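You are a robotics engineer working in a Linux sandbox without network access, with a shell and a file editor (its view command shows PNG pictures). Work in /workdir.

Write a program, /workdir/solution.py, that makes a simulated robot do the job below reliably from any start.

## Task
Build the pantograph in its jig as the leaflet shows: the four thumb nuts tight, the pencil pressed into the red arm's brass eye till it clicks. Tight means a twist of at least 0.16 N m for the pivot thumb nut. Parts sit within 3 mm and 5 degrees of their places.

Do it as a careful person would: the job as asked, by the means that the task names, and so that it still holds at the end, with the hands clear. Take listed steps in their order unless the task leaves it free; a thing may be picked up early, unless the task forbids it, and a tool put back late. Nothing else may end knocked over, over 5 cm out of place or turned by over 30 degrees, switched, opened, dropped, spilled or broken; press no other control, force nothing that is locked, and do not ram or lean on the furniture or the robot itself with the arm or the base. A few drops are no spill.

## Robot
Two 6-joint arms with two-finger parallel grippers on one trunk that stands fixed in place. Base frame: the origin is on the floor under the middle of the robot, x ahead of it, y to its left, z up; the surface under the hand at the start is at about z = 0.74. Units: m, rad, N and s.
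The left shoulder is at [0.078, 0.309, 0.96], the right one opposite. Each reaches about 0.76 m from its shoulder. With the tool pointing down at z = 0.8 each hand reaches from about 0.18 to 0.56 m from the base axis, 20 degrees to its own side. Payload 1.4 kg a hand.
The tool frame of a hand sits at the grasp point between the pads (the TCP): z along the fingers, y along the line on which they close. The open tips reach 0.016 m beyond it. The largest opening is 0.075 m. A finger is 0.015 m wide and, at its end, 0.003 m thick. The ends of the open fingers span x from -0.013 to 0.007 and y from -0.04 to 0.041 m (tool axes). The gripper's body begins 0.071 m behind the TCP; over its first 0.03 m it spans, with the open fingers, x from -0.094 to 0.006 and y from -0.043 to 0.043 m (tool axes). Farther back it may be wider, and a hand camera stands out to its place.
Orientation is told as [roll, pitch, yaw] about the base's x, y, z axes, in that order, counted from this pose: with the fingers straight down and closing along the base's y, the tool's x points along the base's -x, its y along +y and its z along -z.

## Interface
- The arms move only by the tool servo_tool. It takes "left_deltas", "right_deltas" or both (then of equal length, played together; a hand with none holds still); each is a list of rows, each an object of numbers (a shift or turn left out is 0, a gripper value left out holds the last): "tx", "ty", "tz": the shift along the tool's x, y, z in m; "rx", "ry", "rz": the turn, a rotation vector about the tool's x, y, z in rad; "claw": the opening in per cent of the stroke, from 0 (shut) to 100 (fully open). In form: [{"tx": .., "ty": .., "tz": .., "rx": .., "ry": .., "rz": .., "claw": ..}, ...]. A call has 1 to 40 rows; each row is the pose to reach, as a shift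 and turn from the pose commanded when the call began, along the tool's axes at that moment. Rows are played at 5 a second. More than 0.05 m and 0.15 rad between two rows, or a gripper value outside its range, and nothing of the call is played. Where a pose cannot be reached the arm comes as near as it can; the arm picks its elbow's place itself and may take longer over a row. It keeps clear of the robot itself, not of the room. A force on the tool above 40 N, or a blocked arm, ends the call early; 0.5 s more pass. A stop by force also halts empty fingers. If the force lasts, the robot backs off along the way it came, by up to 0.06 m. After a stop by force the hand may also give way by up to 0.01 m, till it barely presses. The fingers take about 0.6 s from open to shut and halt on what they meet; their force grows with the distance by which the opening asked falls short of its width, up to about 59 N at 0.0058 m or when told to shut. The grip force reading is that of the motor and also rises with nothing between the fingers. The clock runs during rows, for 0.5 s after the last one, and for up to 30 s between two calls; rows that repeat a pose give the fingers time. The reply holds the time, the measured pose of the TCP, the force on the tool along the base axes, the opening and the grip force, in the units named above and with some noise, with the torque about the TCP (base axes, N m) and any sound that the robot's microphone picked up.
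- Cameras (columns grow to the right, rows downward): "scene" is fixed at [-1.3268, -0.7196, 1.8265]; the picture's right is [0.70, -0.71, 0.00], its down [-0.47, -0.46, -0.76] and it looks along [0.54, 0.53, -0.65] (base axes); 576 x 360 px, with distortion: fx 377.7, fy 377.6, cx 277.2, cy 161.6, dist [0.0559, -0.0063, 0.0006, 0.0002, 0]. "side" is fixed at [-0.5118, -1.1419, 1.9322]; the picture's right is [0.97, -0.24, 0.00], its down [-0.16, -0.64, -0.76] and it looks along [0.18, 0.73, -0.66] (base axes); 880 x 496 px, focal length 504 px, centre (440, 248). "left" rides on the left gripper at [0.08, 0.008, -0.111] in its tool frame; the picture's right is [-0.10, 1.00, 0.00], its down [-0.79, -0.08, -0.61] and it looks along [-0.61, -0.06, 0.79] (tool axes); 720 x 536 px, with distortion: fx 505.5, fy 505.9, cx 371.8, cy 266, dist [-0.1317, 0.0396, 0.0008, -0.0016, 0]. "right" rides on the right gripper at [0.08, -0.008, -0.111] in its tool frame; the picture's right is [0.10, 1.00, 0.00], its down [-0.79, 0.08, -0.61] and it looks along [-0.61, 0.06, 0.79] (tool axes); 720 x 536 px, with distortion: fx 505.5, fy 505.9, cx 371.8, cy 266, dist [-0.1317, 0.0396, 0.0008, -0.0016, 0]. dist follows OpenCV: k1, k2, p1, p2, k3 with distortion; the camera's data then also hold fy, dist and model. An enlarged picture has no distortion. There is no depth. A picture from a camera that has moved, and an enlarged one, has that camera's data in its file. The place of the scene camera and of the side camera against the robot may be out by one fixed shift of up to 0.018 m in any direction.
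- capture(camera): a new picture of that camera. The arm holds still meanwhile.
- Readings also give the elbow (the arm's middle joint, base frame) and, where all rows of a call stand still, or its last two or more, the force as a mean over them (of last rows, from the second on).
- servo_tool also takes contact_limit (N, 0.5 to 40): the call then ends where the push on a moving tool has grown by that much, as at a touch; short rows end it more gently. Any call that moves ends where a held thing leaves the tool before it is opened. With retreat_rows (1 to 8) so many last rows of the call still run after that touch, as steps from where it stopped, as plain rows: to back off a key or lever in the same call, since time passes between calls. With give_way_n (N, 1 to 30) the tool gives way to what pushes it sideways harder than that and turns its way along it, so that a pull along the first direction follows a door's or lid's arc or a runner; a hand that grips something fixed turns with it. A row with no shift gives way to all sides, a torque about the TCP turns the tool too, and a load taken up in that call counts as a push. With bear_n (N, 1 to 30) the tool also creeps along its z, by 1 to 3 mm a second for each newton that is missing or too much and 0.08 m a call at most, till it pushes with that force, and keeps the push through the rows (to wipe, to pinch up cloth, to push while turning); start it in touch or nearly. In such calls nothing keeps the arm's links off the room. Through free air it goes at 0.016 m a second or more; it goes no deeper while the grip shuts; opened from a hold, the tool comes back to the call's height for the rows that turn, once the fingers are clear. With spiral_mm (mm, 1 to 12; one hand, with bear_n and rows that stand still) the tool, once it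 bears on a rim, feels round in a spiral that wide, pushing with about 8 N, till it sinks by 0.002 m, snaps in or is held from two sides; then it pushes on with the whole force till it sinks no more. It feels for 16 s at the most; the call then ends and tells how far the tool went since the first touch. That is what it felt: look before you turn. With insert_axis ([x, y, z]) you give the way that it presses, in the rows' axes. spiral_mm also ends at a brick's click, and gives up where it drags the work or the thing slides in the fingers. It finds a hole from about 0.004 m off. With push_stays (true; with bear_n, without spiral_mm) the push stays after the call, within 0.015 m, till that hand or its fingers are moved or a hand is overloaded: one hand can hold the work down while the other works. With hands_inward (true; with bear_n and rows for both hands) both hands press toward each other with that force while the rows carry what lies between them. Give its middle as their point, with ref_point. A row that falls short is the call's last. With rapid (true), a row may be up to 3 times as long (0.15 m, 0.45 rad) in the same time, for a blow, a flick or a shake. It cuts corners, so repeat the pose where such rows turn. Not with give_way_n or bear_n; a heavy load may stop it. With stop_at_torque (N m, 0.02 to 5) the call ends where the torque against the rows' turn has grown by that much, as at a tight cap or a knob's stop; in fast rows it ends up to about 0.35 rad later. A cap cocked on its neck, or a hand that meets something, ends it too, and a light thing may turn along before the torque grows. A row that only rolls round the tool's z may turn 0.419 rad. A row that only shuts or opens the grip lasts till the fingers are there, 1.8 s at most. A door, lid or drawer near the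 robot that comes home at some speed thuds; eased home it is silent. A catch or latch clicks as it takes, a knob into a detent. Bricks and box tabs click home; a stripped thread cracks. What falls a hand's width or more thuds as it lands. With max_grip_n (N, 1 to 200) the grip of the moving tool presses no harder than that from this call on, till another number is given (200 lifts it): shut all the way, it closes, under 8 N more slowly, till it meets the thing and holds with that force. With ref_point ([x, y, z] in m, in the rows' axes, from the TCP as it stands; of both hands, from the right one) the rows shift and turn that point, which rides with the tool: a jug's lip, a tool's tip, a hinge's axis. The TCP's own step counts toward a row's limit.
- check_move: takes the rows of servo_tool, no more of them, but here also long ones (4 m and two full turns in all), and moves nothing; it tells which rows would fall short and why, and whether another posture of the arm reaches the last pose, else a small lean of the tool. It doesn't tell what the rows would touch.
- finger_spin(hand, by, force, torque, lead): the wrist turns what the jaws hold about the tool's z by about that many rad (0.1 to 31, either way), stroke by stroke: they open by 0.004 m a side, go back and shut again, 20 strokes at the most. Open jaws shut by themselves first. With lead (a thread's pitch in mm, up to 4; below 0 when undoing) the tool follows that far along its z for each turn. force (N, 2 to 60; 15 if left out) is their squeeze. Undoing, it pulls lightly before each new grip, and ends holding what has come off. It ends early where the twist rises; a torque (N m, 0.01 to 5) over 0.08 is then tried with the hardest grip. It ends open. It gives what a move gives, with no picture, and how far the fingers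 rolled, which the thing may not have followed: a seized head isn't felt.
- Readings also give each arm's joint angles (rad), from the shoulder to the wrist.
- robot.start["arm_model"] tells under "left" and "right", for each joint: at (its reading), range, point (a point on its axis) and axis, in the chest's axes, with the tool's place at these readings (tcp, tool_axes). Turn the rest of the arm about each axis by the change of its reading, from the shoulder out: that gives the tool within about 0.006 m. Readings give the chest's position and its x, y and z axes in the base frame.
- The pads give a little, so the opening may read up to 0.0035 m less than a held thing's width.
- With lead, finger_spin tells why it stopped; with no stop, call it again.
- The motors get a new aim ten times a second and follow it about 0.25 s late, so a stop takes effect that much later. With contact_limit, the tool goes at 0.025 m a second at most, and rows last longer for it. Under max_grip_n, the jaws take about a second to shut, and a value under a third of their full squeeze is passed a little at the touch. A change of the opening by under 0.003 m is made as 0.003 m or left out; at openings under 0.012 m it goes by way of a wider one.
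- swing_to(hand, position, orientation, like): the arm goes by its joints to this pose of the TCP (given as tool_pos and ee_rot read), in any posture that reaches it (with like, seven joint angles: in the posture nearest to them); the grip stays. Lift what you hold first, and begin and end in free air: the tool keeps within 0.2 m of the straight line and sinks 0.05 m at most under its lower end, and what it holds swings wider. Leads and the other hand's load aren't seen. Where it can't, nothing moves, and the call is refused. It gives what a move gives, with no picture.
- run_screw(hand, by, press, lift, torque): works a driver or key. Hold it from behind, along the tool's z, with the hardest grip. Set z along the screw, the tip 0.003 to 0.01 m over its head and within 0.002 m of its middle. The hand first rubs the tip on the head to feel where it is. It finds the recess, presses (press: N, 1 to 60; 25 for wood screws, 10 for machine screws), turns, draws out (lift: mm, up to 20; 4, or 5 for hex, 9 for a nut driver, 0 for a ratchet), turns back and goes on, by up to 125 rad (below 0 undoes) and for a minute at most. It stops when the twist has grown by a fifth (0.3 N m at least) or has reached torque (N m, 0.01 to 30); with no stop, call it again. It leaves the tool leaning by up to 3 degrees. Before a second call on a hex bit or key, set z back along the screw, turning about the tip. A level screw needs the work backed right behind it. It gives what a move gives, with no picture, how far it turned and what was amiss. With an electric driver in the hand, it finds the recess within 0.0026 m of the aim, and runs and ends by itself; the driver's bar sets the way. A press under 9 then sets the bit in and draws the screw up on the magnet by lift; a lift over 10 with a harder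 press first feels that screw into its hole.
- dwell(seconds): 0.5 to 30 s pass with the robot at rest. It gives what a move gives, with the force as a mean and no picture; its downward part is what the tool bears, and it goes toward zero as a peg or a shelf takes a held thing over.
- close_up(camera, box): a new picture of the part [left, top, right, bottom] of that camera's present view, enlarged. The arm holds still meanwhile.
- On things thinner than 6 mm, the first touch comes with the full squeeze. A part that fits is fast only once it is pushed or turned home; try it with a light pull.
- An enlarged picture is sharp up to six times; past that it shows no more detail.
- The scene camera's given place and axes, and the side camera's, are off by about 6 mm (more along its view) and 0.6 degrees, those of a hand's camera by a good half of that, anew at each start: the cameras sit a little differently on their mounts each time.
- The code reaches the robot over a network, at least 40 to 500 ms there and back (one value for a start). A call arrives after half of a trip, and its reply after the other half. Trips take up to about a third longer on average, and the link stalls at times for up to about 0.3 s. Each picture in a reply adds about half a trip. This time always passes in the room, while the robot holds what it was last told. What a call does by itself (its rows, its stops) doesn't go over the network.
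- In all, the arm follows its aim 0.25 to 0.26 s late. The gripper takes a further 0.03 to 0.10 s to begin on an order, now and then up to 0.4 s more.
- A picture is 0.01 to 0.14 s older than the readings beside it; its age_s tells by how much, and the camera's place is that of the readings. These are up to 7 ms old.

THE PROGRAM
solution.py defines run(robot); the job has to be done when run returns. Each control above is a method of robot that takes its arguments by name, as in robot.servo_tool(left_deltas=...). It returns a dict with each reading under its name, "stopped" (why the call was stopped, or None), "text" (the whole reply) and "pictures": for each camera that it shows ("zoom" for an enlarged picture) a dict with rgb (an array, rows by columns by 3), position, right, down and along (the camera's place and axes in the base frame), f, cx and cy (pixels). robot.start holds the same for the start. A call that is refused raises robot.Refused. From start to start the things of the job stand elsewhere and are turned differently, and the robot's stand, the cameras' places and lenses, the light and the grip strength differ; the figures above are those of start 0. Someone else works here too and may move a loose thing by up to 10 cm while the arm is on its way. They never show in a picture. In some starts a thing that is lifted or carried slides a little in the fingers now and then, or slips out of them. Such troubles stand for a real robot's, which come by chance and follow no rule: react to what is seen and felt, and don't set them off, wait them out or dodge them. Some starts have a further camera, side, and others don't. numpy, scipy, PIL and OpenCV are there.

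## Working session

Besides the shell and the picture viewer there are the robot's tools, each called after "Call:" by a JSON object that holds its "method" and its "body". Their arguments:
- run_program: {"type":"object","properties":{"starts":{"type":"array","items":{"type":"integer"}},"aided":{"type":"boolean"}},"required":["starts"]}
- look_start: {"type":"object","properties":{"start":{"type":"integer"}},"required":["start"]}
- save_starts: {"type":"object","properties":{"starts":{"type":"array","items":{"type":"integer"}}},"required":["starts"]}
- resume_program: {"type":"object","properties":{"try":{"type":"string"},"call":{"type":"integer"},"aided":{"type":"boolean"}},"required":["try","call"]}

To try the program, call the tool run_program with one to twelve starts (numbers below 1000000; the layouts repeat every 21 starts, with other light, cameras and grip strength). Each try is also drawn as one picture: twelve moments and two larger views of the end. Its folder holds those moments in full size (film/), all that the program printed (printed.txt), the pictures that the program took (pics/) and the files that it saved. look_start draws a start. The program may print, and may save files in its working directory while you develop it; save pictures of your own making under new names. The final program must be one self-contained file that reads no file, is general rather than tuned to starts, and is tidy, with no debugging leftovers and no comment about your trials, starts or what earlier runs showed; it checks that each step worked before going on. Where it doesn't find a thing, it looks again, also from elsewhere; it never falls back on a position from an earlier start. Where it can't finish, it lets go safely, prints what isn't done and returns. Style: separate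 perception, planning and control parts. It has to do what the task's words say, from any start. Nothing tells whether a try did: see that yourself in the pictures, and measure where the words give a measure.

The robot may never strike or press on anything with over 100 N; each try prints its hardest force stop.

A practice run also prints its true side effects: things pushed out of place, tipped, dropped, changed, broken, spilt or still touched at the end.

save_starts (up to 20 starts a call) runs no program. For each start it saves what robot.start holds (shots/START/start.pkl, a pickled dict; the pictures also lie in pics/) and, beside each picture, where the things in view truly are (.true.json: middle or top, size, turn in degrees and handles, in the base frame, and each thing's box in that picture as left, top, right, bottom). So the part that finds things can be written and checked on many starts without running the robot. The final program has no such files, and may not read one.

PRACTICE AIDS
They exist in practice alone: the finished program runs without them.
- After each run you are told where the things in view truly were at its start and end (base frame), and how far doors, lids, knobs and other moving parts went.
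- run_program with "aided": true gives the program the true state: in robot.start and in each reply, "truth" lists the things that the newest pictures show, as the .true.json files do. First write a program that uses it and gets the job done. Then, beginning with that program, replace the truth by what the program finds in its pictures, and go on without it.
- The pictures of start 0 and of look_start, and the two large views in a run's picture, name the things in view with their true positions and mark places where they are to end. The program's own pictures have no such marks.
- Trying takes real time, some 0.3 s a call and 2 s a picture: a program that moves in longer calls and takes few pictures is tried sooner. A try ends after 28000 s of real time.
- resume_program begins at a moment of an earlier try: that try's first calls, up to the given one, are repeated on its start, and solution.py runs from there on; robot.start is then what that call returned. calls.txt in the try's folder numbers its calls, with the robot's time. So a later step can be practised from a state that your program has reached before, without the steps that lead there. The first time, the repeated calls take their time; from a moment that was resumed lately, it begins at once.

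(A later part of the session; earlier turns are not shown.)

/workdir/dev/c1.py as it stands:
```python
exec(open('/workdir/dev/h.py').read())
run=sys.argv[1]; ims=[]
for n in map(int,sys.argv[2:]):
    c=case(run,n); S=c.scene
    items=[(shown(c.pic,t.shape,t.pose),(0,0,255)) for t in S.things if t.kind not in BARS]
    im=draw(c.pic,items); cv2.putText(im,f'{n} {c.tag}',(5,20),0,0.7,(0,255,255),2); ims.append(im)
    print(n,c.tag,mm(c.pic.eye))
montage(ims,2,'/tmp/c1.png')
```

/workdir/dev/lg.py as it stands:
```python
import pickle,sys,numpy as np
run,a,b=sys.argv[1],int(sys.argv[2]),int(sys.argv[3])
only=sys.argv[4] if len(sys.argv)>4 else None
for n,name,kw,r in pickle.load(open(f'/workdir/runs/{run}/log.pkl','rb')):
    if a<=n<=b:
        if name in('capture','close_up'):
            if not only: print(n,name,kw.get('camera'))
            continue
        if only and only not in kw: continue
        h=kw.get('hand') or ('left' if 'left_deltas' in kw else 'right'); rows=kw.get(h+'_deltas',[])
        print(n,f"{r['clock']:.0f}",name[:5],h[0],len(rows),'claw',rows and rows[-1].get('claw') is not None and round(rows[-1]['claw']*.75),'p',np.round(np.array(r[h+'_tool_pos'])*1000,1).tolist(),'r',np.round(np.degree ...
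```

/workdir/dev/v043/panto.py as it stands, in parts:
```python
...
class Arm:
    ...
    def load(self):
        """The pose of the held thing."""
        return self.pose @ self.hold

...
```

View /tmp/c1.png

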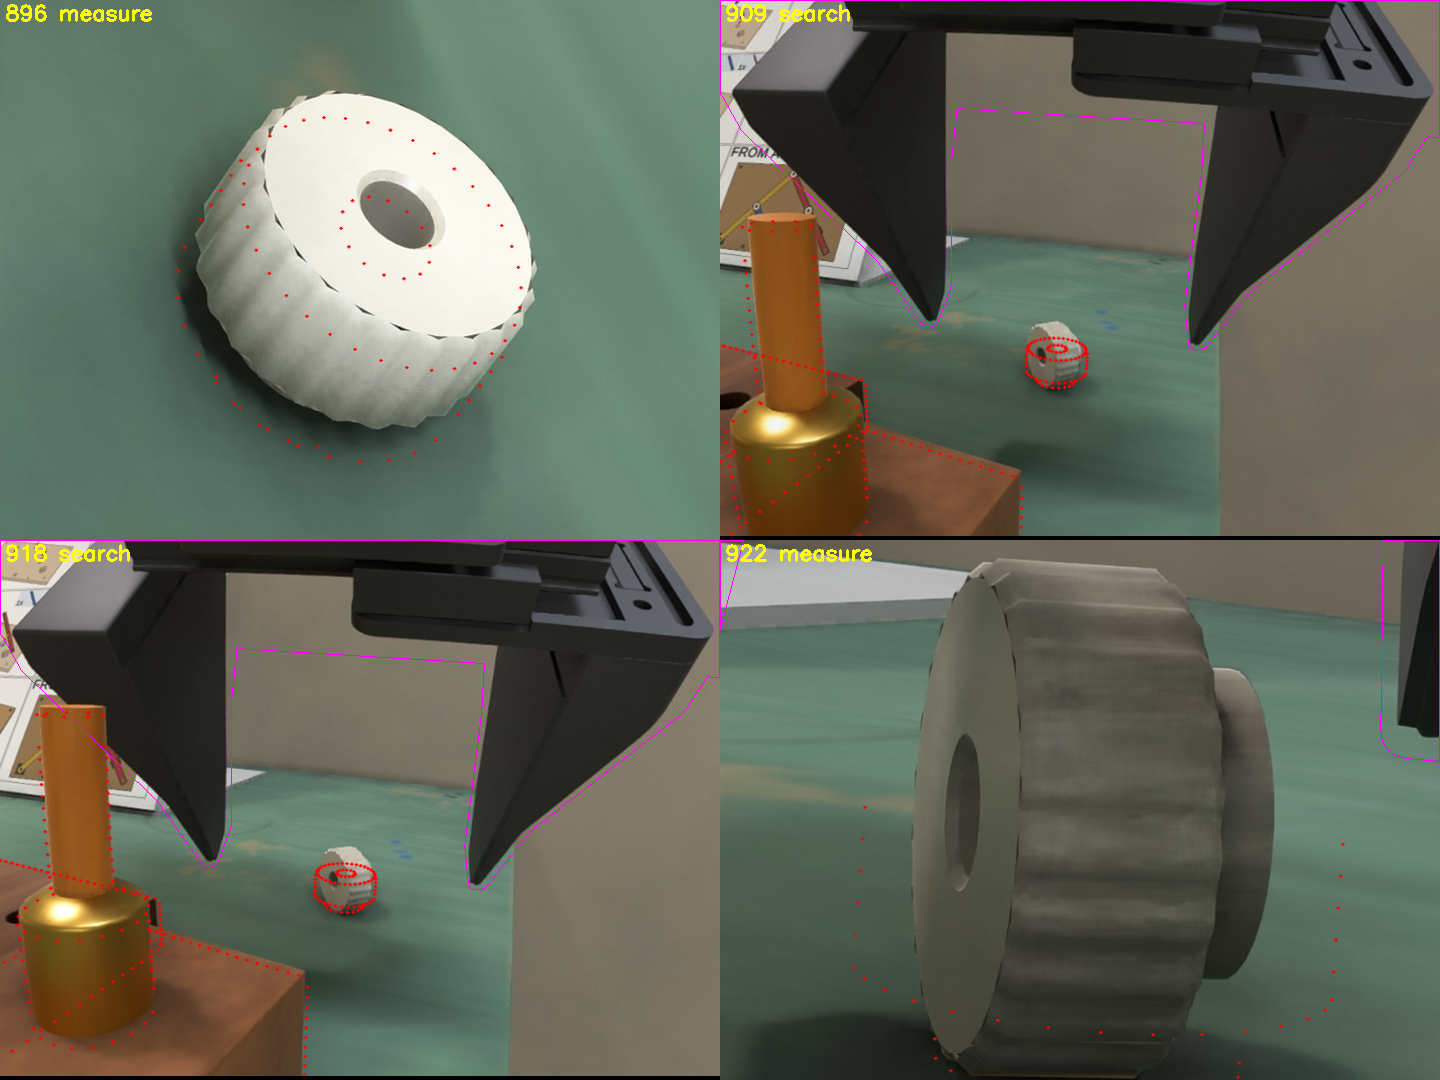

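```bash
cd /workdir; python dev/lg.py 043_start3 540 564 | cut -c1-330; cat src/25_robot.py | sed -n 1,75p
```

```text
540 962 servo l 1 claw False p [599.6, 60.1, 818.8] r [-6, -45, 33] F [0.1, -0.5, 0.3] T [-0.01, 0.05, -0.03] o 0.0381 0.1  
541 966 servo l 17 claw 0 p [607.4, 73.7, 816.2] r [8, -44, -80] F [-4.9, 1.4, 1.6] T [-0.05, -0.03, 0.08] o 0.0246 35.1  
542 972 servo l 21 claw 38 p [603.6, 58.3, 819.1] r [-8, -45, 34] F [-2.4, 1.3, 1.1] T [-0.09, -0.02, -0.04] o 0.0378 0.0  
543 972 servo l 1 claw False p [599.7, 60.6, 819.3] r [-6, -45, 32] F [-2.0, 1.6, 0.5] T [-0.04, -0.03, -0.04] o 0.0378 0.1  
544 977 servo l 17 claw 0 p [607.7, 74.4, 816.4] r [8, -44, -80] F [-6.2, 1.2, 1.5] T [-0.03, -0.08, 0.04] o 0.0244 35.2  
545 982 servo l 21 claw 38 p [603.6, 58.3, 820.2] r [-8, -45, 34] F [0.6, -0.5, 1.1] T [-0.06, 0.02, -0.05] o 0.0384 0.0  
546 983 servo l 1 claw False p [602.0, 61.6, 820.6] r [-7, -44, 33] F [1.3, -1.1, -0.6] T [-0.08, -0.02, -0.02] o 0.0384 0.1  
547 988 servo l 17 claw 0 p [607.7, 74.4, 816.6] r [8, -43, -80] F [-6.3, 1.0, 0.5] T [0.0, 0.0, 0.08] o 0.0249 34.8  
548 990 servo l 21 claw 38 p [608.1, 73.7, 818.3] r [9, -44, -81] F [0.9, -0.7, -0.1] T [0.01, 0.02, 0.0] o 0.0378 0.0  
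549 992 servo l 13 claw False p [637.3, 65.1, 842.0] r [25, -31, -114] F [1.1, -1.5, 3.1] T [-0.1, 0.05, 0.21] o 0.0386 4.0  
550 992 servo l 3 claw False p [649.8, 58.4, 874.8] r [32, -30, -120] F [-19.1, 5.4, 11.3] T [-0.08, 0.23, 0.27] o 0.0389 6.4  
551 994 servo l 2 claw False p [645.7, 58.2, 872.5] r [32, -32, -121] F [-11.6, 3.1, -1.6] T [0.03, 0.14, 0.0] o 0.0381 2.5  stopped in row 1 (left hand): the arm was blocked (hand on something o
552 995 servo l 1 claw 50 p [622.6, 66.2, 818.6] r [23, -33, -116] F [-23.2, 6.0, -5.5] T [0.0, 0.05, -0.02] o 0.0501 0.0  
553 996 servo l 7 claw False p [617.0, 68.6, 827.5] r [22, -34, -115] F [0.3, 0.9, -0.1] T [0.03, 0.01, -0.03] o 0.0501 0.0  stopped in row 3 (left hand): the force on the tool passed its limit a
554 997 swing l 0 claw [] p [612.2, 70.7, 809.1] r [19, -34, -114] F [7.5, -1.7, -0.8] T [0.04, 0.06, 0.02] o 0.0501 0.3  
555 1000 servo l 7 claw 62 p [622.1, 71.7, 841.2] r [25, -36, -120] F [-3.2, -0.1, 0.9] T [-0.05, 0.02, -0.01] o 0.0622 0.4  stopped in row 7 (left hand): the force on the tool passed its limit a
556 1001 servo l 1 claw 74 p [614.2, 74.4, 821.8] r [21, -36, -117] F [-1.2, 0.6, -2.0] T [-0.03, 0.01, 0.0] o 0.0742 0.0  
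557 1002 servo l 7 claw False p [603.4, 77.5, 827.5] r [19, -37, -116] F [0.1, 0.8, -0.7] T [-0.02, 0.02, 0.05] o 0.0742 0.5  stopped in row 5 (left hand): the force on the tool passed its limit a
558 1003 swing l 0 claw [] p [592.8, 80.4, 803.4] r [15, -38, -113] F [8.2, -1.6, -0.8] T [0.02, 0.01, 0.0] o 0.0742 0.1  
559 1005 servo l 6 claw 75 p [587.4, 81.3, 833.9] r [15, -41, -114] F [-6.8, 2.8, 1.3] T [-0.05, -0.03, 0.03] o 0.0742 0.1  stopped in row 6 (left hand): the force on the tool passed its limit a
560 1006 servo l 1 claw 75 p [585.3, 82.5, 827.5] r [14, -41, -114] F [-4.9, 1.0, -1.2] T [0.03, -0.02, 0.03] o 0.0742 0.1  
561 1008 servo l 7 claw False p [584.9, 81.4, 837.3] r [15, -42, -115] F [0.4, 1.3, 1.5] T [-0.01, -0.03, 0.09] o 0.0742 0.1  stopped in row 4 (left hand): the force on the tool passed its limit a
562 1009 swing l 0 claw [] p [577.0, 84.0, 818.8] r [11, -42, -112] F [7.8, -0.7, -1.3] T [0.01, 0.08, 0.0] o 0.0742 0.0  
563 1011 servo l 7 claw 75 p [577.7, 70.9, 832.5] r [15, -46, -116] F [-37.7, 6.4, 8.2] T [-0.34, -1.14, 0.09] o 0.0739 0.0  
564 1017 servo l 20 claw 75 p [352.6, -261.6, 859.3] r [17, -49, -81] F [0.8, -1.7, 0.0] T [0.04, 0.0, -0.06] o 0.0742 0.1  
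# ----------------------------------------------------------------------------
# The robot: its gripper's shape and its arms' kinematics
# ----------------------------------------------------------------------------

STROKE = 0.075
FINGER_PIECES = [np.array(points) / 1000 for points in (
    [(7.3, 0, 12.8), (7.3, 2.2, 12.8), (-7, 0, 15), (-7, 3, 15), (7.5, 0, -16), (7.5, 7, -16),
     (-31, 0, -16), (-31, 6, -16)],
    [(7.5, 0, -16), (7.5, 7, -16), (-31, 0, -16), (-31, 6, -16), (8, 0, -71), (8, 24, -71), (8, 24, -55),
     (-66, 0, -50), (-66, 8, -50), (-94, 0, -66), (-94, 12, -66)])]
FINGER_SOLIDS = {side: [Solid(piece * (1, side, 1)) for piece in FINGER_PIECES] for side in (-1, 1)}
PALM = Solid(box_corners((-0.096, -0.048, -0.105), (0.010, 0.048, -0.068)))
RAIL = Solid(box_corners((-0.02, -0.075, -0.09), (0.011, 0.075, -0.066)))
WRIST = Solid(box_corners((-0.085, -0.04, -0.21), (-0.005, 0.04, -0.105)))
CAMERA_BODY = Solid(box_corners((-0.016, -0.02, -0.022), (0.008, 0.02, 0.003))).at(pose((0.08, 0, -0.111), ry(-0.657)))
HAND_OUTLINE = np.vstack([skin(PALM, 0.03), skin(RAIL, 0.03), skin(WRIST, 0.04), skin(CAMERA_BODY, 0.03),
                          box_corners((0, -0.045, -0.03), (0, 0.045, 0.015))])

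HARD_RANGE = np.array([[-2.58, 3.01], [-1.53, 2.05], [0.45, 3.05], [-1.53, 1.53], [0.04, 3.1], [-2.05, 2.05]])
JOINT_RANGE = HARD_RANGE + np.outer([0.03, 0.05, 0.15, 0.04, 0.04, 0.04], [1, -1])
LINKS = np.array([(0.02, 0, 0), (0, 0, 0.264), (-0.06, 0, 0.245), (0, 0, 0.074), (0, 0, 0), (0.044, 0, 0.1663)])
LINK_MASSES = ((1, 1.4, (0, 0, 0.13)), (2, 1.0, (-0.05, 0, 0.12)), (3, 0.45, (0, 0, 0.05)),
               (4, 0.4, (0, 0, 0)), (5, 0.8, (0, 0, 0.07)))


def fingers(opening):
    return [solid.at(pose(Y * side * opening / 2)) for side in (-1, 1) for solid in FINGER_SOLIDS[side]]


def finger_edges(opening):
    """The fingers' outer front edges and their ends, in the tool's frame."""
    parts = []
    for side in (-1, 1):
        tip, knee, bend, root = (np.array([(7.25, 1.57, 12.8), (7.3, 6.8, -16.4), (7.5, 7.2, -16.4), (7.55, 23.3, -54.9)])
                                 / 1000 + Y * opening / 2) * (1, side, 1)
        parts += [line_edges(tip, knee, -side * Y, 14, DARK, 0.08), line_edges(bend, root, -side * Y, 14, DARK, 0.12),
                  line_edges(tip, tip - side * Y * 0.002, -Z, 3, DARK, 0.3)]
    return join(parts)


def tool_turn(yaw, lean):
    """Fingers down, then leaning ahead by lean with the camera behind and low, then turned by yaw."""
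    return rz(yaw) @ ry(-lean) @ DOWN


class Chain:
    """An arm's six joints, as the motors' readings have them."""

    def __init__(self, side, shoulder):
        self.side, self.shoulder = side, np.array(shoulder, float)
        self.axes = np.array([Z * side, Y, Y, Y, X * side, Z * side])

    def frames(self, q):
        s, T, frames = self.side, pose(self.shoulder), []
        for R, link in zip((rz(s * q[0]), ry(q[1]), ry(q[2]), ry(q[3]), rx(s * (q[4] - np.pi / 2)), rz(s * q[5])), LINKS):
            frames.append(pose(T[:3, 3], T[:3, :3] @ R))
            T = pose(apply(frames[-1], link), frames[-1][:3, :3])
        return np.array(frames + [T])

    def tool(self, q):
        return self.frames(q)[6]

    def jacobian(self, q, point=(0, 0, 0)):
        """How a point of the tool shifts and turns with each joint, in the base's axes."""
        frames = self.frames(q)
        axes = np.einsum("jab,jb->ja", frames[:6, :3, :3], self.axes)
        return np.vstack([np.cross(axes, apply(frames[6], point) - frames[:6, :3, 3]).T, axes.T])

    def weight(self, q):
        """The torque of the arm's own weight on each joint."""
        frames = self.frames(q)
        axes = np.einsum("jab,jb->ja", frames[:6, :3, :3], self.axes)
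        torque = np.zeros(6)
        for link, mass, centre in LINK_MASSES:
            arm = apply(frames[link], centre) - frames[:6, :3, 3]
```

```bash
cd /workdir; python - <<'E'
import pickle,glob,re
for d in sorted(glob.glob('runs/043_*')):
    L=pickle.load(open(d+'/log.pkl','rb'))
    for n,nm,kw,r in L:
        e=[l for l in r.get('text','').split('\n') if 'reach' in l]
        if e:
            side='left' if 'left_deltas' in kw else 'right'
            print(d[9:],n,len(kw.get(side+'_deltas',[])),r[side+'_joint angles'],e[0][:420])
E
```

```text
start10 925 20 [0.532, 0.894, 0.0, 1.21, 0.792, 1.824, 0.909] right hand out of reach, approached as far as the arm can: row 1 (row 1: the arm can't take that pose from this posture; short by 0.0 m and 0.052 rad)
start10 926 12 [0.515, 1.21, 0.0, 0.578, 1.482, 1.782, 2.035] right hand out of reach, approached as far as the arm can: row 10 (row 10: joint 4, 6 at its end (1 is at the shoulder); short by 0.003 m and 0.122 rad)
start10 927 7 [0.515, 1.21, 0.0, 0.578, 1.484, 1.78, 2.044] right hand out of reach, approached as far as the arm can: row 1 (row 1: joint 4, 6 at its end (1 is at the shoulder); short by 0.004 m and 0.14 rad)
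start10 931 8 [0.51, 1.22, 0.0, 0.555, 1.477, 1.782, 2.044] right hand out of reach, approached as far as the arm can: row 1 (row 1: joint 4, 6 at its end (1 is at the shoulder); short by 0.005 m and 0.122 rad)
start10 938 7 [0.522, 1.065, 0.0, 0.501, 1.484, 1.808, 1.433] right hand out of reach, approached as far as the arm can: row 7 (row 7: joint 4 at its end (1 is at the shoulder); short by 0.012 m and 0.0 rad)
start10 1131 1 [0.773, 0.897, 0.0, 1.19, 0.887, 1.625, 0.447] right hand out of reach, approached as far as the arm can: row 1 (row 1: the arm can't take that pose from this posture; short by 0.0 m and 0.052 rad)
start10 1241 20 [0.529, 0.894, 0.0, 1.21, 0.796, 1.822, 0.915] right hand out of reach, approached as far as the arm can: row 1 (row 1: the arm can't take that pose from this posture; short by 0.0 m and 0.052 rad)
start10 1242 12 [0.511, 1.187, 0.0, 0.614, 1.454, 1.785, 2.032] right hand out of reach, approached as far as the arm can: row 10 (row 10: joint 6 at its end (1 is at the shoulder); short by 0.003 m and 0.122 rad)
start10 1243 7 [0.511, 1.192, 0.0, 0.604, 1.464, 1.785, 2.039] right hand out of reach, approached as far as the arm can: row 1 (row 1: joint 6 at its end (1 is at the shoulder); short by 0.004 m and 0.14 rad)
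start10 1247 8 [0.504, 1.203, 0.0, 0.588, 1.482, 1.784, 2.042] right hand out of reach, approached as far as the arm can: row 1 (row 1: joint 6 at its end (1 is at the shoulder); short by 0.005 m and 0.122 rad)
start10 1259 20 [0.529, 0.892, 0.0, 1.208, 0.801, 1.815, 0.913] right hand out of reach, approached as far as the arm can: row 1 (row 1: the arm can't take that pose from this posture; short by 0.0 m and 0.052 rad)
start10 1260 12 [0.51, 1.222, 0.0, 0.55, 1.477, 1.773, 2.026] right hand out of reach, approached as far as the arm can: row 10 (row 10: joint 4, 6 at its end (1 is at the shoulder); short by 0.003 m and 0.122 rad)
start10 1261 7 [0.51, 1.227, 0.0, 0.541, 1.48, 1.768, 2.039] right hand out of reach, approached as far as the arm can: row 1 (row 1: joint 4, 6 at its end (1 is at the shoulder); short by 0.004 m and 0.122 rad)
start10 1265 8 [0.499, 1.225, 0.0, 0.553, 1.484, 1.77, 2.042] right hand out of reach, approached as far as the arm can: row 1 (row 1: joint 4, 6 at its end (1 is at the shoulder); short by 0.002 m and 0.14 rad)
start10 1272 7 [0.503, 1.107, 0.0, 0.562, 1.491, 1.794, 1.709] right hand out of reach, approached as far as the arm can: row 4 (row 4: joint 4 at its end (1 is at the shoulder); short by 0.011 m and 0.0 rad)
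start3 548 21 [0.286, 1.047, 0.0, 1.007, 0.543, 0.991, -0.894] left hand out of reach, approached as far as the arm can: row 1 (row 1: the arm can't take that pose from this posture; short by 0.0 m and 0.07 rad)
start3 549 13 [0.309, 1.335, 0.0, 0.318, 1.052, 1.03, -1.44] left hand out of reach, approached as far as the arm can: row 5 (row 5: the arm can't take that pose from this posture; short by 0.003 m and 0.14 rad)
start3 550 3 [0.309, 1.244, 0.0, 0.414, 0.956, 1.011, -1.471] left hand out of reach, approached as far as the arm can: row 1 (row 1: the arm can't take that pose from this posture; short by 0.026 m and 0.122 rad)
start3 553 7 [0.298, 1.213, 0.0, 0.609, 0.953, 0.974, -1.485] left hand out of reach, approached as far as the arm can: row 3 (row 3: the arm is stretched; short by 0.009 m and 0.0 rad)
start3 557 7 [0.274, 1.222, 0.0, 0.585, 1.054, 0.906, -1.543] left hand out of reach, approached as far as the arm can: row 4 (row 4: the arm can't take that pose from this posture; short by 0.007 m and 0.0 rad)
start3 561 7 [0.251, 1.206, 0.0, 0.586, 1.154, 0.822, -1.576] left hand out of reach, approached as far as the arm can: row 4 (row 4: the arm can't take that pose from this posture; short by 0.005 m and 0.0 rad)
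start3 614 1 [0.321, 0.469, 0.0, 2.026, -0.059, 1.613, 0.04] left hand out of reach, approached as far as the arm can: row 1 (row 1: the arm can't take that pose from this posture; short by 0.0 m and 0.087 rad)
```

```bash
cd /workdir; python - <<'E'
import pickle,numpy as np
np.set_printoptions(precision=3,suppress=True,linewidth=200)
def show(run,a,b):
    L=pickle.load(open(f'runs/{run}/log.pkl','rb'))
    for n,nm,kw,r in L:
        if a<=n<=b and nm=='servo_tool':
            side='left' if 'left_deltas' in kw else 'right'; R=kw[side+'_deltas']
            print(n,len(R),r['clock'],np.array(list(R[0].values())),np.array(list(R[-1].values())),{k:v for k,v in kw.items() if 'deltas' not in k},r[side+'_joint angles'],r[side+'_ft_torque'],r[side+'_opening'])
    print([r['text'] for n,nm,kw,r in L if n==b][0][-420:])
show('043_start10',921,925); show('043_start10',1129,1131); show('043_start3',612,614);show('043_start3',546,548)
E
```

```text
922 5 1800.3 [ 0.     0.     0.     0.     0.     0.    50.667] [ 0.008  0.009  0.027 -0.011  0.001  0.015 50.667] {} [0.473, 0.885, 0.0, 1.23, 0.78, 1.274, -0.887] [-0.06, 0.01, 0.0] 0.0381
923 1 1801.2 [-0.007 -0.012 -0.015  0.057 -0.002 -0.022] [-0.007 -0.012 -0.015  0.057 -0.002 -0.022] {} [0.475, 0.883, 0.0, 1.23, 0.773, 1.285, -0.887] [0.02, 0.06, 0.03] 0.0381
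924 17 1805.7 [0. 0. 0. 0. 0. 0. 0.] [0.005 0.018 0.015 0.608 0.087 1.696 0.   ] {'max_grip_n': 40} [0.532, 0.895, 0.0, 1.211, 0.792, 1.822, 0.904] [0.07, 0.01, 0.1] 0.0248
925 20 1807.2 [ 0.     0.     0.     0.     0.     0.    50.667] [-0.011 -0.005  0.004 -0.644 -0.038 -1.693 50.667] {} [0.532, 0.894, 0.0, 1.21, 0.792, 1.824, 0.909] [-0.03, 0.01, 0.03] 0.0377
oint angles: [0.532, 0.894, 0.0, 1.21, 0.792, 1.824, 0.909]
right_elbow: [0.2549, -0.186, 1.1249]
right hand out of reach, approached as far as the arm can: row 1 (row 1: the arm can't take that pose from this posture; short by 0.0 m and 0.052 rad)
right joints allow a turn about the tool's z of: [1.047, -2.967]
chest position: [-0.0001, -0.0001, 0.9602]
chest axes: [[1.0, 0.0, 0.0], [0.0, 1.0, 0.0], [0.0, 0.0, 1.0]]
1129 1 2041.4 [ 0.001  0.001 -0.    -0.     0.005  0.014] [ 0.001  0.001 -0.    -0.     0.005  0.014] {} [0.773, 0.866, 0.0, 1.19, 0.901, 1.628, 0.447] [0.02, -0.04, -0.01] 0.0245
1130 8 2043.7 [ 0.004 -0.     0.016  0.007  0.016 -0.001] [ 0.014 -0.005  0.032  0.029  0.056 -0.004] {} [0.773, 0.899, 0.0, 1.19, 0.887, 1.625, 0.447] [0.02, 0.02, 0.0] 0.0245
1131 1 2045.7 [ 0.     0.     0.     0.     0.     0.    50.667] [ 0.     0.     0.     0.     0.     0.    50.667] {'max_grip_n': 200} [0.773, 0.897, 0.0, 1.19, 0.887, 1.625, 0.447] [-0.01, 0.03, 0.01] 0.0384
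joint angles: [0.773, 0.897, 0.0, 1.19, 0.887, 1.625, 0.447]
right_elbow: [0.2218, -0.142, 1.125]
right hand out of reach, approached as far as the arm can: row 1 (row 1: the arm can't take that pose from this posture; short by 0.0 m and 0.052 rad)
right joints allow a turn about the tool's z of: [1.571, -2.618]
chest position: [-0.0001, -0.0001, 0.9602]
chest axes: [[1.0, 0.0, 0.0], [0.0, 1.0, 0.0], [0.0, 0.0, 1.0]]
612 1 1098.9 [-0.007 -0.002 -0.006  0.     0.005 -0.018] [-0.007 -0.002 -0.006  0.     0.005 -0.018] {} [0.321, 0.45, 0.0, 2.026, -0.054, 1.611, 0.037] [0.03, -0.09, 0.0] 0.0244
613 8 1101.4 [ 0.005  0.001  0.007 -0.     0.006  0.012] [ 0.031  0.002  0.011 -0.002  0.086  0.015] {} [0.321, 0.473, 0.0, 2.028, -0.061, 1.611, 0.04] [-0.01, 0.03, 0.02] 0.0244
614 1 1102.8 [ 0.     0.     0.     0.     0.     0.    50.667] [ 0.     0.     0.     0.     0.     0.    50.667] {'max_grip_n': 200} [0.321, 0.469, 0.0, 2.026, -0.059, 1.613, 0.04] [0.02, 0.02, -0.01] 0.0386
force: [0.59, -0.12, 0.65]
right_ft_torque: [-0.04, -0.01, -0.04]
right_opening: 0.0748
right_finger_force: 0.1
right_joint angles: [-0.607, -0.012, 0.0, 1.559, 1.353, 1.581, -0.002]
right_elbow: [0.0739, -0.31, 1.224]
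left joints allow a turn about the tool's z of: [2.094, -2.094]
chest position: [0.0001, -0.0, 0.96]
chest axes: [[1.0, 0.0, 0.0], [0.0, 1.0, 0.0], [0.0, 0.0, 1.0]]
stops so far: 7, the hardest at 40 N
546 1 983.4 [-0.018  0.    -0.011  0.005 -0.013 -0.005] [-0.018  0.    -0.011  0.005 -0.013 -0.005] {} [0.527, 1.051, 0.0, 0.993, 0.56, 2.175, 0.883] [-0.08, -0.02, -0.02] 0.0384
547 17 988.2 [0. 0. 0. 0. 0. 0. 0.] [0.014 0.016 0.023 1.189 0.051 1.367 0.   ] {'max_grip_n': 40} [0.284, 1.047, 0.0, 1.014, 0.538, 0.993, -0.883] [0.0, 0.0, 0.08] 0.0249
548 21 989.7 [ 0.     0.     0.     0.     0.     0.    50.667] [-0.018 -0.007  0.007 -1.183 -0.035 -1.372 50.667] {} [0.286, 1.047, 0.0, 1.007, 0.543, 0.991, -0.894] [0.01, 0.02, 0.0] 0.0378
contact_force: [0.0, 1.1, 0.1]
right_ft_torque: [-0.01, 0.02, 0.03]
right_opening: 0.0182
right_finger_force: 0.0
right_joint angles: [-0.609, -0.009, 0.0, 1.555, 1.36, 1.581, 0.0]
right_elbow: [0.075, -0.3101, 1.2241]
left joints allow a turn about the tool's z of: [1.047, -2.967]
chest position: [0.0001, -0.0, 0.96]
chest axes: [[1.0, 0.0, 0.0], [0.0, 1.0, 0.0], [0.0, 0.0, 1.0]]
stops so far: 1, the hardest at 40 N
```

```bash
cd /workdir; python dev/lg.py 043_start3 611 620 | cut -c1-130;  python dev/lg.py 043_start10 1128 1136 | cut -c1-130; python dev/lg.py 043_start10 922 927 | cut -c1-130; grep -n -A3 "^61[345] " runs/043_start3/calls.txt | head -4
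```

```text
611 1098 servo l 2 claw False p [497.2, 160.4, 832.1] r [1, -41, -16] F [-0.4, -0.3, 2.0] T [0.0, 0.05, 0.03] o 0.0244 59.4  
612 1099 servo l 1 claw False p [497.1, 160.3, 832.8] r [1, -41, -16] F [-0.4, 0.0, -0.5] T [0.03, -0.09, 0.0] o 0.0244 58.9  
613 1101 servo l 8 claw False p [494.2, 160.7, 822.4] r [0, -40, -15] F [-2.0, 0.9, 3.8] T [-0.01, 0.03, 0.02] o 0.0244 59.3  
614 1103 servo l 1 claw 38 p [495.4, 161.0, 824.0] r [1, -40, -15] F [0.1, -0.5, 0.3] T [0.02, 0.02, -0.01] o 0.0386 0.0  
615 1105 servo l 6 claw False p [492.5, 161.9, 874.7] r [0, -46, -15] F [1.0, 0.2, -2.1] T [-0.02, -0.04, 0.0] o 0.0386 0.1  
616 capture left
617 close_up left
618 1107 swing l 0 claw [] p [492.0, 161.9, 873.4] r [0, -46, -15] F [1.1, 0.2, -1.1] T [0.01, 0.01, 0.03] o 0.0386 0.0  
619 1111 servo l 15 claw 38 p [498.2, 158.2, 850.7] r [4, -3, -70] F [-4.8, 3.0, -0.6] T [0.0, -0.08, 0.04] o 0.0386 0.0  
620 1114 servo l 10 claw False p [498.2, 164.2, 829.7] r [1, -5, -18] F [-7.2, 0.9, -0.7] T [-0.06, -0.04, -0.04] o 0.0386 0.1  
1128 2040 servo r 1 claw False p [392.1, 36.8, 826.2] r [2, -11, 18] F [2.1, 1.3, 0.6] T [0.02, 0.01, -0.05] o 0.0245 51.0  
1129 2041 servo r 1 claw False p [390.7, 36.0, 826.1] r [2, -11, 18] F [0.6, 0.2, -0.2] T [0.02, -0.04, -0.01] o 0.0245 51.8  
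1130 2044 servo r 8 claw False p [389.1, 35.0, 810.9] r [1, -10, 18] F [-0.8, -1.5, 4.6] T [0.02, 0.02, 0.0] o 0.0245 51.1  
1131 2046 servo r 1 claw 38 p [389.3, 35.7, 811.9] r [1, -10, 18] F [-0.1, 0.1, -0.2] T [-0.01, 0.03, 0.01] o 0.0384 0.0  
1132 2048 servo r 6 claw False p [386.6, 31.7, 857.2] r [3, -13, 18] F [0.0, 0.5, -0.9] T [0.04, 0.01, -0.01] o 0.0384 0.0  
1133 capture right
1134 close_up right
1135 2050 swing r 0 claw [] p [386.3, 31.8, 856.8] r [3, -13, 18] F [0.3, 0.8, 0.5] T [0.01, -0.02, 0.04] o 0.0384 0.2  
1136 2055 servo r 23 claw False p [289.0, -457.9, 1046.6] r [0, -14, -34] F [3.0, 0.3, 2.0] T [-0.05, -0.01, -0.07] o 0.0384 0.0  
922 1800 servo r 5 claw 38 p [495.3, -59.6, 809.4] r [-1, -22, 80] F [1.2, 0.7, 1.5] T [-0.06, 0.01, 0.0] o 0.0381 0.0  
923 1801 servo r 1 claw False p [498.1, -59.4, 810.4] r [-1, -22, 80] F [1.0, -0.1, 0.3] T [0.02, 0.06, 0.03] o 0.0381 0.0  
924 1806 servo r 17 claw 0 p [494.1, -53.0, 808.4] r [2, -20, -23] F [-4.0, -2.9, 1.4] T [0.07, 0.01, 0.1] o 0.0248 38.0  
925 1807 servo r 20 claw 38 p [495.0, -53.4, 809.4] r [3, -20, -24] F [1.4, 0.1, 1.0] T [-0.03, 0.01, 0.03] o 0.0377 0.1  
926 1810 servo r 12 claw False p [499.5, -46.8, 813.8] r [-1, -14, -86] F [-6.3, -3.4, -1.6] T [0.01, -0.08, 0.0] o 0.0377 0.0  
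927 1811 servo r 7 claw False p [499.9, -46.7, 813.8] r [-1, -14, -87] F [-6.4, -2.6, -0.9] T [0.01, -0.07, 0.1] o 0.0377 0.2  
613:613 1101.4 s servo_tool
614:614 1102.8 s servo_tool
615:615 1104.8 s servo_tool
616-616 1105.1 s capture
```

```bash
cd /workdir; python - <<'E'
import pickle,glob,re
for d in sorted(glob.glob('runs/043_*')):
    L=pickle.load(open(d+'/log.pkl','rb'))
    for n,nm,kw,r in L:
        if r.get('stopped') and 'left the tool' not in r['stopped'] and not(d.endswith('t3') and n>500) and not(d.endswith('t10') and n>920):
            side='left' if 'left_deltas' in kw else 'right'
            print(d[9:],n,len(kw.get(side+'_deltas',[])),r[side+'_joint angles'],r[side+'_ft_torque'],r['stopped'][:150])
E
sed -n 75,108p src/25_robot.py; dev/pl 043_start11 '1,$' 150 | grep -v -E '^\[[0-9]+ [0-9]+s\]   (hold|measure|twists)' | sed -n '/STEP anchor/,/STEP far nut/p' | head -50
```

```text
start1 183 1 [0.993, 1.038, 0.0, 1.168, 0.365, 1.232, -0.473] [-0.01, 0.08, 0.07] stopped in row 1 (right hand): the force on the tool passed its limit at 40 N (the readings are from after the stop); the commanded pose is now the me
start1 260 22 [0.405, 0.487, 0.0, 2.358, -0.435, 0.654, -0.681] [1.76, 0.18, 0.15] stopped in row 21 (left hand): the force on the tool passed its limit at 42 N (the readings are from after the stop); the commanded pose is now the me
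start11 160 1 [0.923, 0.925, 0.0, 1.295, 0.651, 1.326, -0.649] [0.03, -0.19, -0.03] stopped in row 1 (right hand): the force on the tool passed its limit at 40 N (the readings are from after the stop); the commanded pose is now the me
start3 260 21 [0.187, 0.637, 0.0, 2.292, -0.143, 0.745, 1.939] [0.5, 0.03, 0.26] stopped in row 20 (left hand): the force on the tool passed its limit at 40 N (the readings are from after the stop); the commanded pose is now the me
start4 272 11 [0.112, 1.215, 0.0, 1.073, -0.023, 1.389, -0.988] [0.01, -0.04, 0.0] stopped in row 7 (right hand): the force on the tool passed its limit at 40 N (the readings are from after the stop); the commanded pose is now the me
start8 931 8 [-0.059, 1.504, 0.0, 0.461, 0.264, 1.094, -0.391] [0.02, -0.04, 0.0] stopped in row 8 (right hand): the arm was blocked (hand on something outside); the commanded pose is now the measured one
start8 936 15 [-0.054, 1.356, 0.0, 0.593, 0.559, 1.058, -0.389] [-0.01, 0.0, -0.03] stopped in row 6 (right hand): the force on the tool passed its limit at 40 N (the readings are from after the stop); the commanded pose is now the me
start8 939 0 [-0.054, 1.384, 0.0, 0.513, 0.833, 1.056, -0.391] [-0.08, 0.0, -0.02] stopped (right hand): the force on the tool passed its limit at 40 N (the readings are from after the stop); the commanded pose is now the measured on
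            arm = apply(frames[link], centre) - frames[:6, :3, 3]
            torque += 9.81 * mass * (arm[:, 0] * axes[:, 1] - arm[:, 1] * axes[:, 0]) * (np.arange(6) <= link)
        return torque

    def body_room(self, q):
        """How far the hand is from the plate and the foot on which the arm stands."""
        x, y, z = (apply(self.tool(q), HAND_OUTLINE) - self.shoulder).T
        plate = np.maximum.reduce([x - 0.12, -self.side * y - 0.148, abs(z + 0.1265) - 0.0075])
        return min(plate.min(), np.maximum(np.hypot(x, y) - 0.05, z - 0.051).min())

    def joints(self, T):
        """Joint angles for tool poses. A pose out of reach gives a straight elbow."""
        R = T[..., :3, :3]
        wrist = T[..., :3, 3] - R @ LINKS[5] - self.shoulder
        azimuth = np.arctan2(wrist[..., 1], wrist[..., 0])
        c, s = np.cos(azimuth)[..., None], np.sin(azimuth)[..., None]
        out, across, up = c * R[..., 0, :] + s * R[..., 1, :], c * R[..., 1, :] - s * R[..., 0, :], R[..., 2, :]
        pitch = np.arctan2(out[..., 2], up[..., 2]) % (2 * np.pi)
        c, s = np.cos(pitch)[..., None], np.sin(pitch)[..., None]
        first, last = c * out - s * up, s * out + c * up
        roll, spin = np.arctan2(-across[..., 2], last[..., 2]), np.arctan2(-first[..., 1], first[..., 0])
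        r = np.hypot(wrist[..., 0], wrist[..., 1]) - LINKS[0, 0] - LINKS[3, 2] * np.sin(pitch)
        z = wrist[..., 2] - LINKS[3, 2] * np.cos(pitch)
        upper, lower = LINKS[1, 2], norm(LINKS[2])
        bend = np.arccos(np.clip((r * r + z * z - upper ** 2 - lower ** 2) / (2 * upper * lower), -1, 1))
        shoulder = np.arctan2(r, z) - np.arctan2(lower * np.sin(bend), upper + lower * np.cos(bend))
        elbow = bend + np.arctan2(-LINKS[2, 0], LINKS[2, 2])
        return np.stack([self.side * azimuth, shoulder, elbow, pitch - shoulder - elbow,
                         self.side * roll + np.pi / 2, self.side * spin], -1)


def joint_room(q):
    """How far the joints are from their nearest limit."""
    return np.minimum(q - JOINT_RANGE[:, 0], JOINT_RANGE[:, 1] - q).min(-1)
[137 216s] STEP anchor
[139 221s]  pick anchor block 0.77 right final 2.3 0.032  [ 377 -360  775] L19 y-15 -> [343  90 780] L20 y90
[159 250s]   work [ 16.2 194.7 -18.3] tilt 0.5 [0.5, 1.1, 9.7] 
anchor: the right arm was stopped: stopped in row 1 (right hand): the force on the tool passed its limit at 40 N 
[163 255s] REGROUP [('right', None, 0.0554)]
[164 257s] STEP anchor
[168 268s]  inspect: not seen anchor block [343.6  92.5 756.9] True
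[168 268s]  pick anchor block 0.62 left final 2.1 0.032  [342  93 778] L1 y0 -> [342  94 780] L0 y0
[190 296s]   work [ 17.6 164.  -19. ] tilt 0.3 [2.8, -1.5, 9.2] 
[194 299s]   seated anchor block 0.7 88 [-0.7  0.1  0.5]
[194 299s] STEP tracer
[198 311s]  pick tracer post 0.66 right RELAY 8.7 0.018  [ 397 -425  759] L4 y12 -> [ 451 -226  779] L0 y-90
tracer: the tracer post is not where it was
[202 320s] REGROUP [('right', None, 0.0304)]
[203 322s] STEP tracer
[203 322s] seek [ 397.8 -424.5  748.9]
[209 334s] survey
[229 380s]  pick tracer post 0.65 right RELAY 8.7 0.018  [ 334 -346  759] L3 y10 -> [ 451 -226  779] L0 y-90
[244 405s]   work [ 106.4 -151.6    8. ] tilt 89.8 [-0.8, -0.8, 3.1] 
[248 410s]  pick tracer post 0.65 right final 4.3 0.006  [ 447 -255  780] L39 y-91 -> [344 -96 790] L48 y90
tracer: the tracer post is not where it was
[252 416s] REGROUP [('right', None, 0.0178)]
[253 418s] STEP tracer
[253 418s] seek [ 447.8 -228.5  768.8]
[257 429s]  pick tracer post 0.71 right final 5.6 0.006  [ 448 -260  776] L54 y90 -> [344 -94 795] L36 y-90
[276 461s]   work [11.6  9.  -3.2] tilt 1.2 [0.3, -2.0, 9.6] 
[287 475s]   work [-6.7 -9.1 -7.5] tilt 0.4 [-3.5, -4.1, 10.3] 
[291 478s]   seated tracer post 0.45 49 [-0.9 -0.4  5. ]
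[294 485s]   seated tracer post 0.91 54 [-0.6  0.8  1.3]
[294 485s] STEP yellow arm
[298 494s]  pick anchor arm 0.76 left final 4.2 0.018  [483 196 772] L20 y16 -> [471 -13 790] L20 y-40
[314 515s]   work [160.   46.3  35.2] tilt 0.5 [-2.1, 0.4, 1.6] 
[319 521s]   seated anchor arm 0.98 60 [ 0.8 -0.4  3.1]
yellow arm: the anchor arm does not sit in its place
[319 521s] REGROUP [('left', None, 0.0299)]
[320 523s] STEP yellow arm
[324 538s]  inspect: not seen anchor arm [450.9   4.  780.1] True
[324 538s]  pick anchor arm 0.61 right final 3.5 0.018  [429  23 790] L10 y140 -> [429  23 787] L10 y140
[341 557s]   work [161.6  44.4  38.1] tilt 0.3 [-2.4, -2.4, 1.2] 
[349 567s]   work [161.2  45.4  38.7] tilt 0.4 [-1.3, -0.8, 2.1] 
[356 576s]   work [161.5  43.8  33.8] tilt 0.7 [-2.5, -3.8, 0.4] 
[361 582s]   seated anchor arm 1.0 56 [-0.2 -0.4  0.5]
[361 582s] STEP lower link
[365 594s]  pick link arm 0.78 left final 3.5 0.018  [395 296 768] L28 y15 -> [ 372 -110  786] L28 y-40
[388 622s]   work [ 54.  -46.1  37.4] tilt 0.5 [-1.3, 0.7, 1.6] 
[393 629s]   seated link arm 0.95 82 [ 0.4 -0.1 -1. ]
[393 629s] STEP red arm
[395 634s]  pick pencil arm 0.81 left RELAY 10.4 0.018  [461 273 772] L20 y15 -> [438 -80 776] L20 y-20
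[407 655s]   work [69.3 15.1  4.5] tilt 0.4 [-1.4, -0.4, 4.8] 
[413 669s]  pick pencil arm 0.8 right final 3.8 0.018  [444 -79 772] L1 y-20 -> [ 474 -157  796] L0 y40
```

```bash
cd /workdir; python dev/lg.py 043_start4 208 217 | cut -c1-130;  python dev/lg.py 043_start10 335 343 | cut -c1-130; python dev/c1.py 043_start4 205 208 2>&1; cp /tmp/c1.png /tmp/a.png; python dev/c1.py 043_start10 332 335;  cp /tmp/c1.png /tmp/b.png; python dev/c1.py 043_start6 131 146; python -c "
import cv2,numpy as np
cv2.imwrite('/tmp/c1.png',cv2.resize(np.vstack([cv2.imread('/tmp/'+f) for f in('a.png','b.png','c1.png')]),None,fx=.8,fy=.8,interpolation=cv2.INTER_AREA))"
```

```text
208 close_up right
209 384 servo r 1 claw False p [742.2, -224.6, 785.1] r [-43, -32, 80] F [-3.4, -0.4, 1.7] T [-0.03, 0.05, 0.02] o 0.0 37.8  
210 385 servo r 1 claw False p [746.9, -224.0, 790.7] r [-45, -32, 81] F [2.6, 0.0, -0.4] T [-0.03, 0.06, -0.02] o 0.0 38.0  
211 386 servo r 1 claw False p [746.2, -223.5, 789.4] r [-44, -32, 81] F [0.9, -0.7, -0.2] T [-0.02, -0.07, 0.04] o 0.0 38.3  
212 388 servo r 3 claw False p [743.6, -222.0, 778.4] r [-45, -32, 81] F [-0.3, -0.1, 1.9] T [0.02, 0.07, 0.02] o 0.0 37.9  
213 389 servo r 1 claw False p [745.6, -224.3, 780.4] r [-46, -32, 81] F [3.5, 0.4, -1.0] T [0.02, 0.04, 0.04] o 0.0 37.8  
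214 391 servo r 6 claw False p [744.0, -223.4, 773.0] r [-45, -32, 81] F [-2.7, -0.3, 4.9] T [0.03, -0.02, 0.0] o 0.0 38.4  
215 394 servo r 11 claw False p [694.3, -243.5, 758.0] r [-43, -31, 80] F [7.3, 1.6, -1.5] T [0.03, 0.08, -0.07] o 0.0 37.6  
216 396 servo r 5 claw False p [694.1, -242.1, 803.3] r [-43, -31, 80] F [4.1, 0.5, -2.1] T [0.03, -0.04, 0.03] o 0.0 37.5  
217 402 servo r 16 claw 75 p [649.8, -239.5, 806.7] r [-2, -35, -5] F [-6.0, -1.9, 0.2] T [0.02, -0.03, 0.05] o 0.075 0.0  
335 close_up left
336 593 servo l 1 claw False p [686.7, 43.2, 787.2] r [-44, -32, 36] F [-1.0, 1.6, 1.1] T [0.03, 0.05, 0.01] o 0.0 39.5  
337 594 servo l 1 claw False p [690.0, 43.1, 790.3] r [-45, -33, 37] F [2.5, -0.9, -0.8] T [0.01, 0.06, -0.05] o 0.0 39.5  
338 595 servo l 3 claw False p [692.2, 44.2, 778.4] r [-45, -33, 37] F [-5.9, 1.4, 1.8] T [0.06, 0.08, 0.01] o 0.0 39.1  
339 596 servo l 1 claw False p [691.6, 42.1, 780.4] r [-46, -32, 37] F [0.1, -0.7, 0.3] T [0.03, 0.01, 0.01] o 0.0 39.0  
340 598 servo l 6 claw False p [689.6, 42.2, 774.1] r [-45, -32, 36] F [-0.8, 0.1, 3.9] T [0.01, 0.0, 0.02] o 0.0 39.2  
341 601 servo l 11 claw False p [668.4, 85.5, 758.7] r [-43, -31, 34] F [6.5, -3.4, 0.6] T [-0.05, 0.0, 0.03] o 0.0 39.3  
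342 603 servo l 5 claw False p [665.1, 81.5, 801.8] r [-43, -30, 34] F [2.2, -0.8, -2.5] T [-0.05, -0.07, -0.05] o 0.0 39.2  
343 608 servo l 11 claw 75 p [626.7, 102.4, 803.4] r [-3, -35, -19] F [-7.1, 2.0, -0.5] T [-0.12, -0.04, 0.04] o 0.0748 0.0  
205 search [ 517.4 -238.5  854.3]
208 measure [ 649.6 -332.6  844.8]
332 search [505.7 158.5 849.8]
335 measure [551.3  44.8 833.6]
131 search [547.4  75.2 788.6]
146 search [ 520.5 -147.6  815.3]
```

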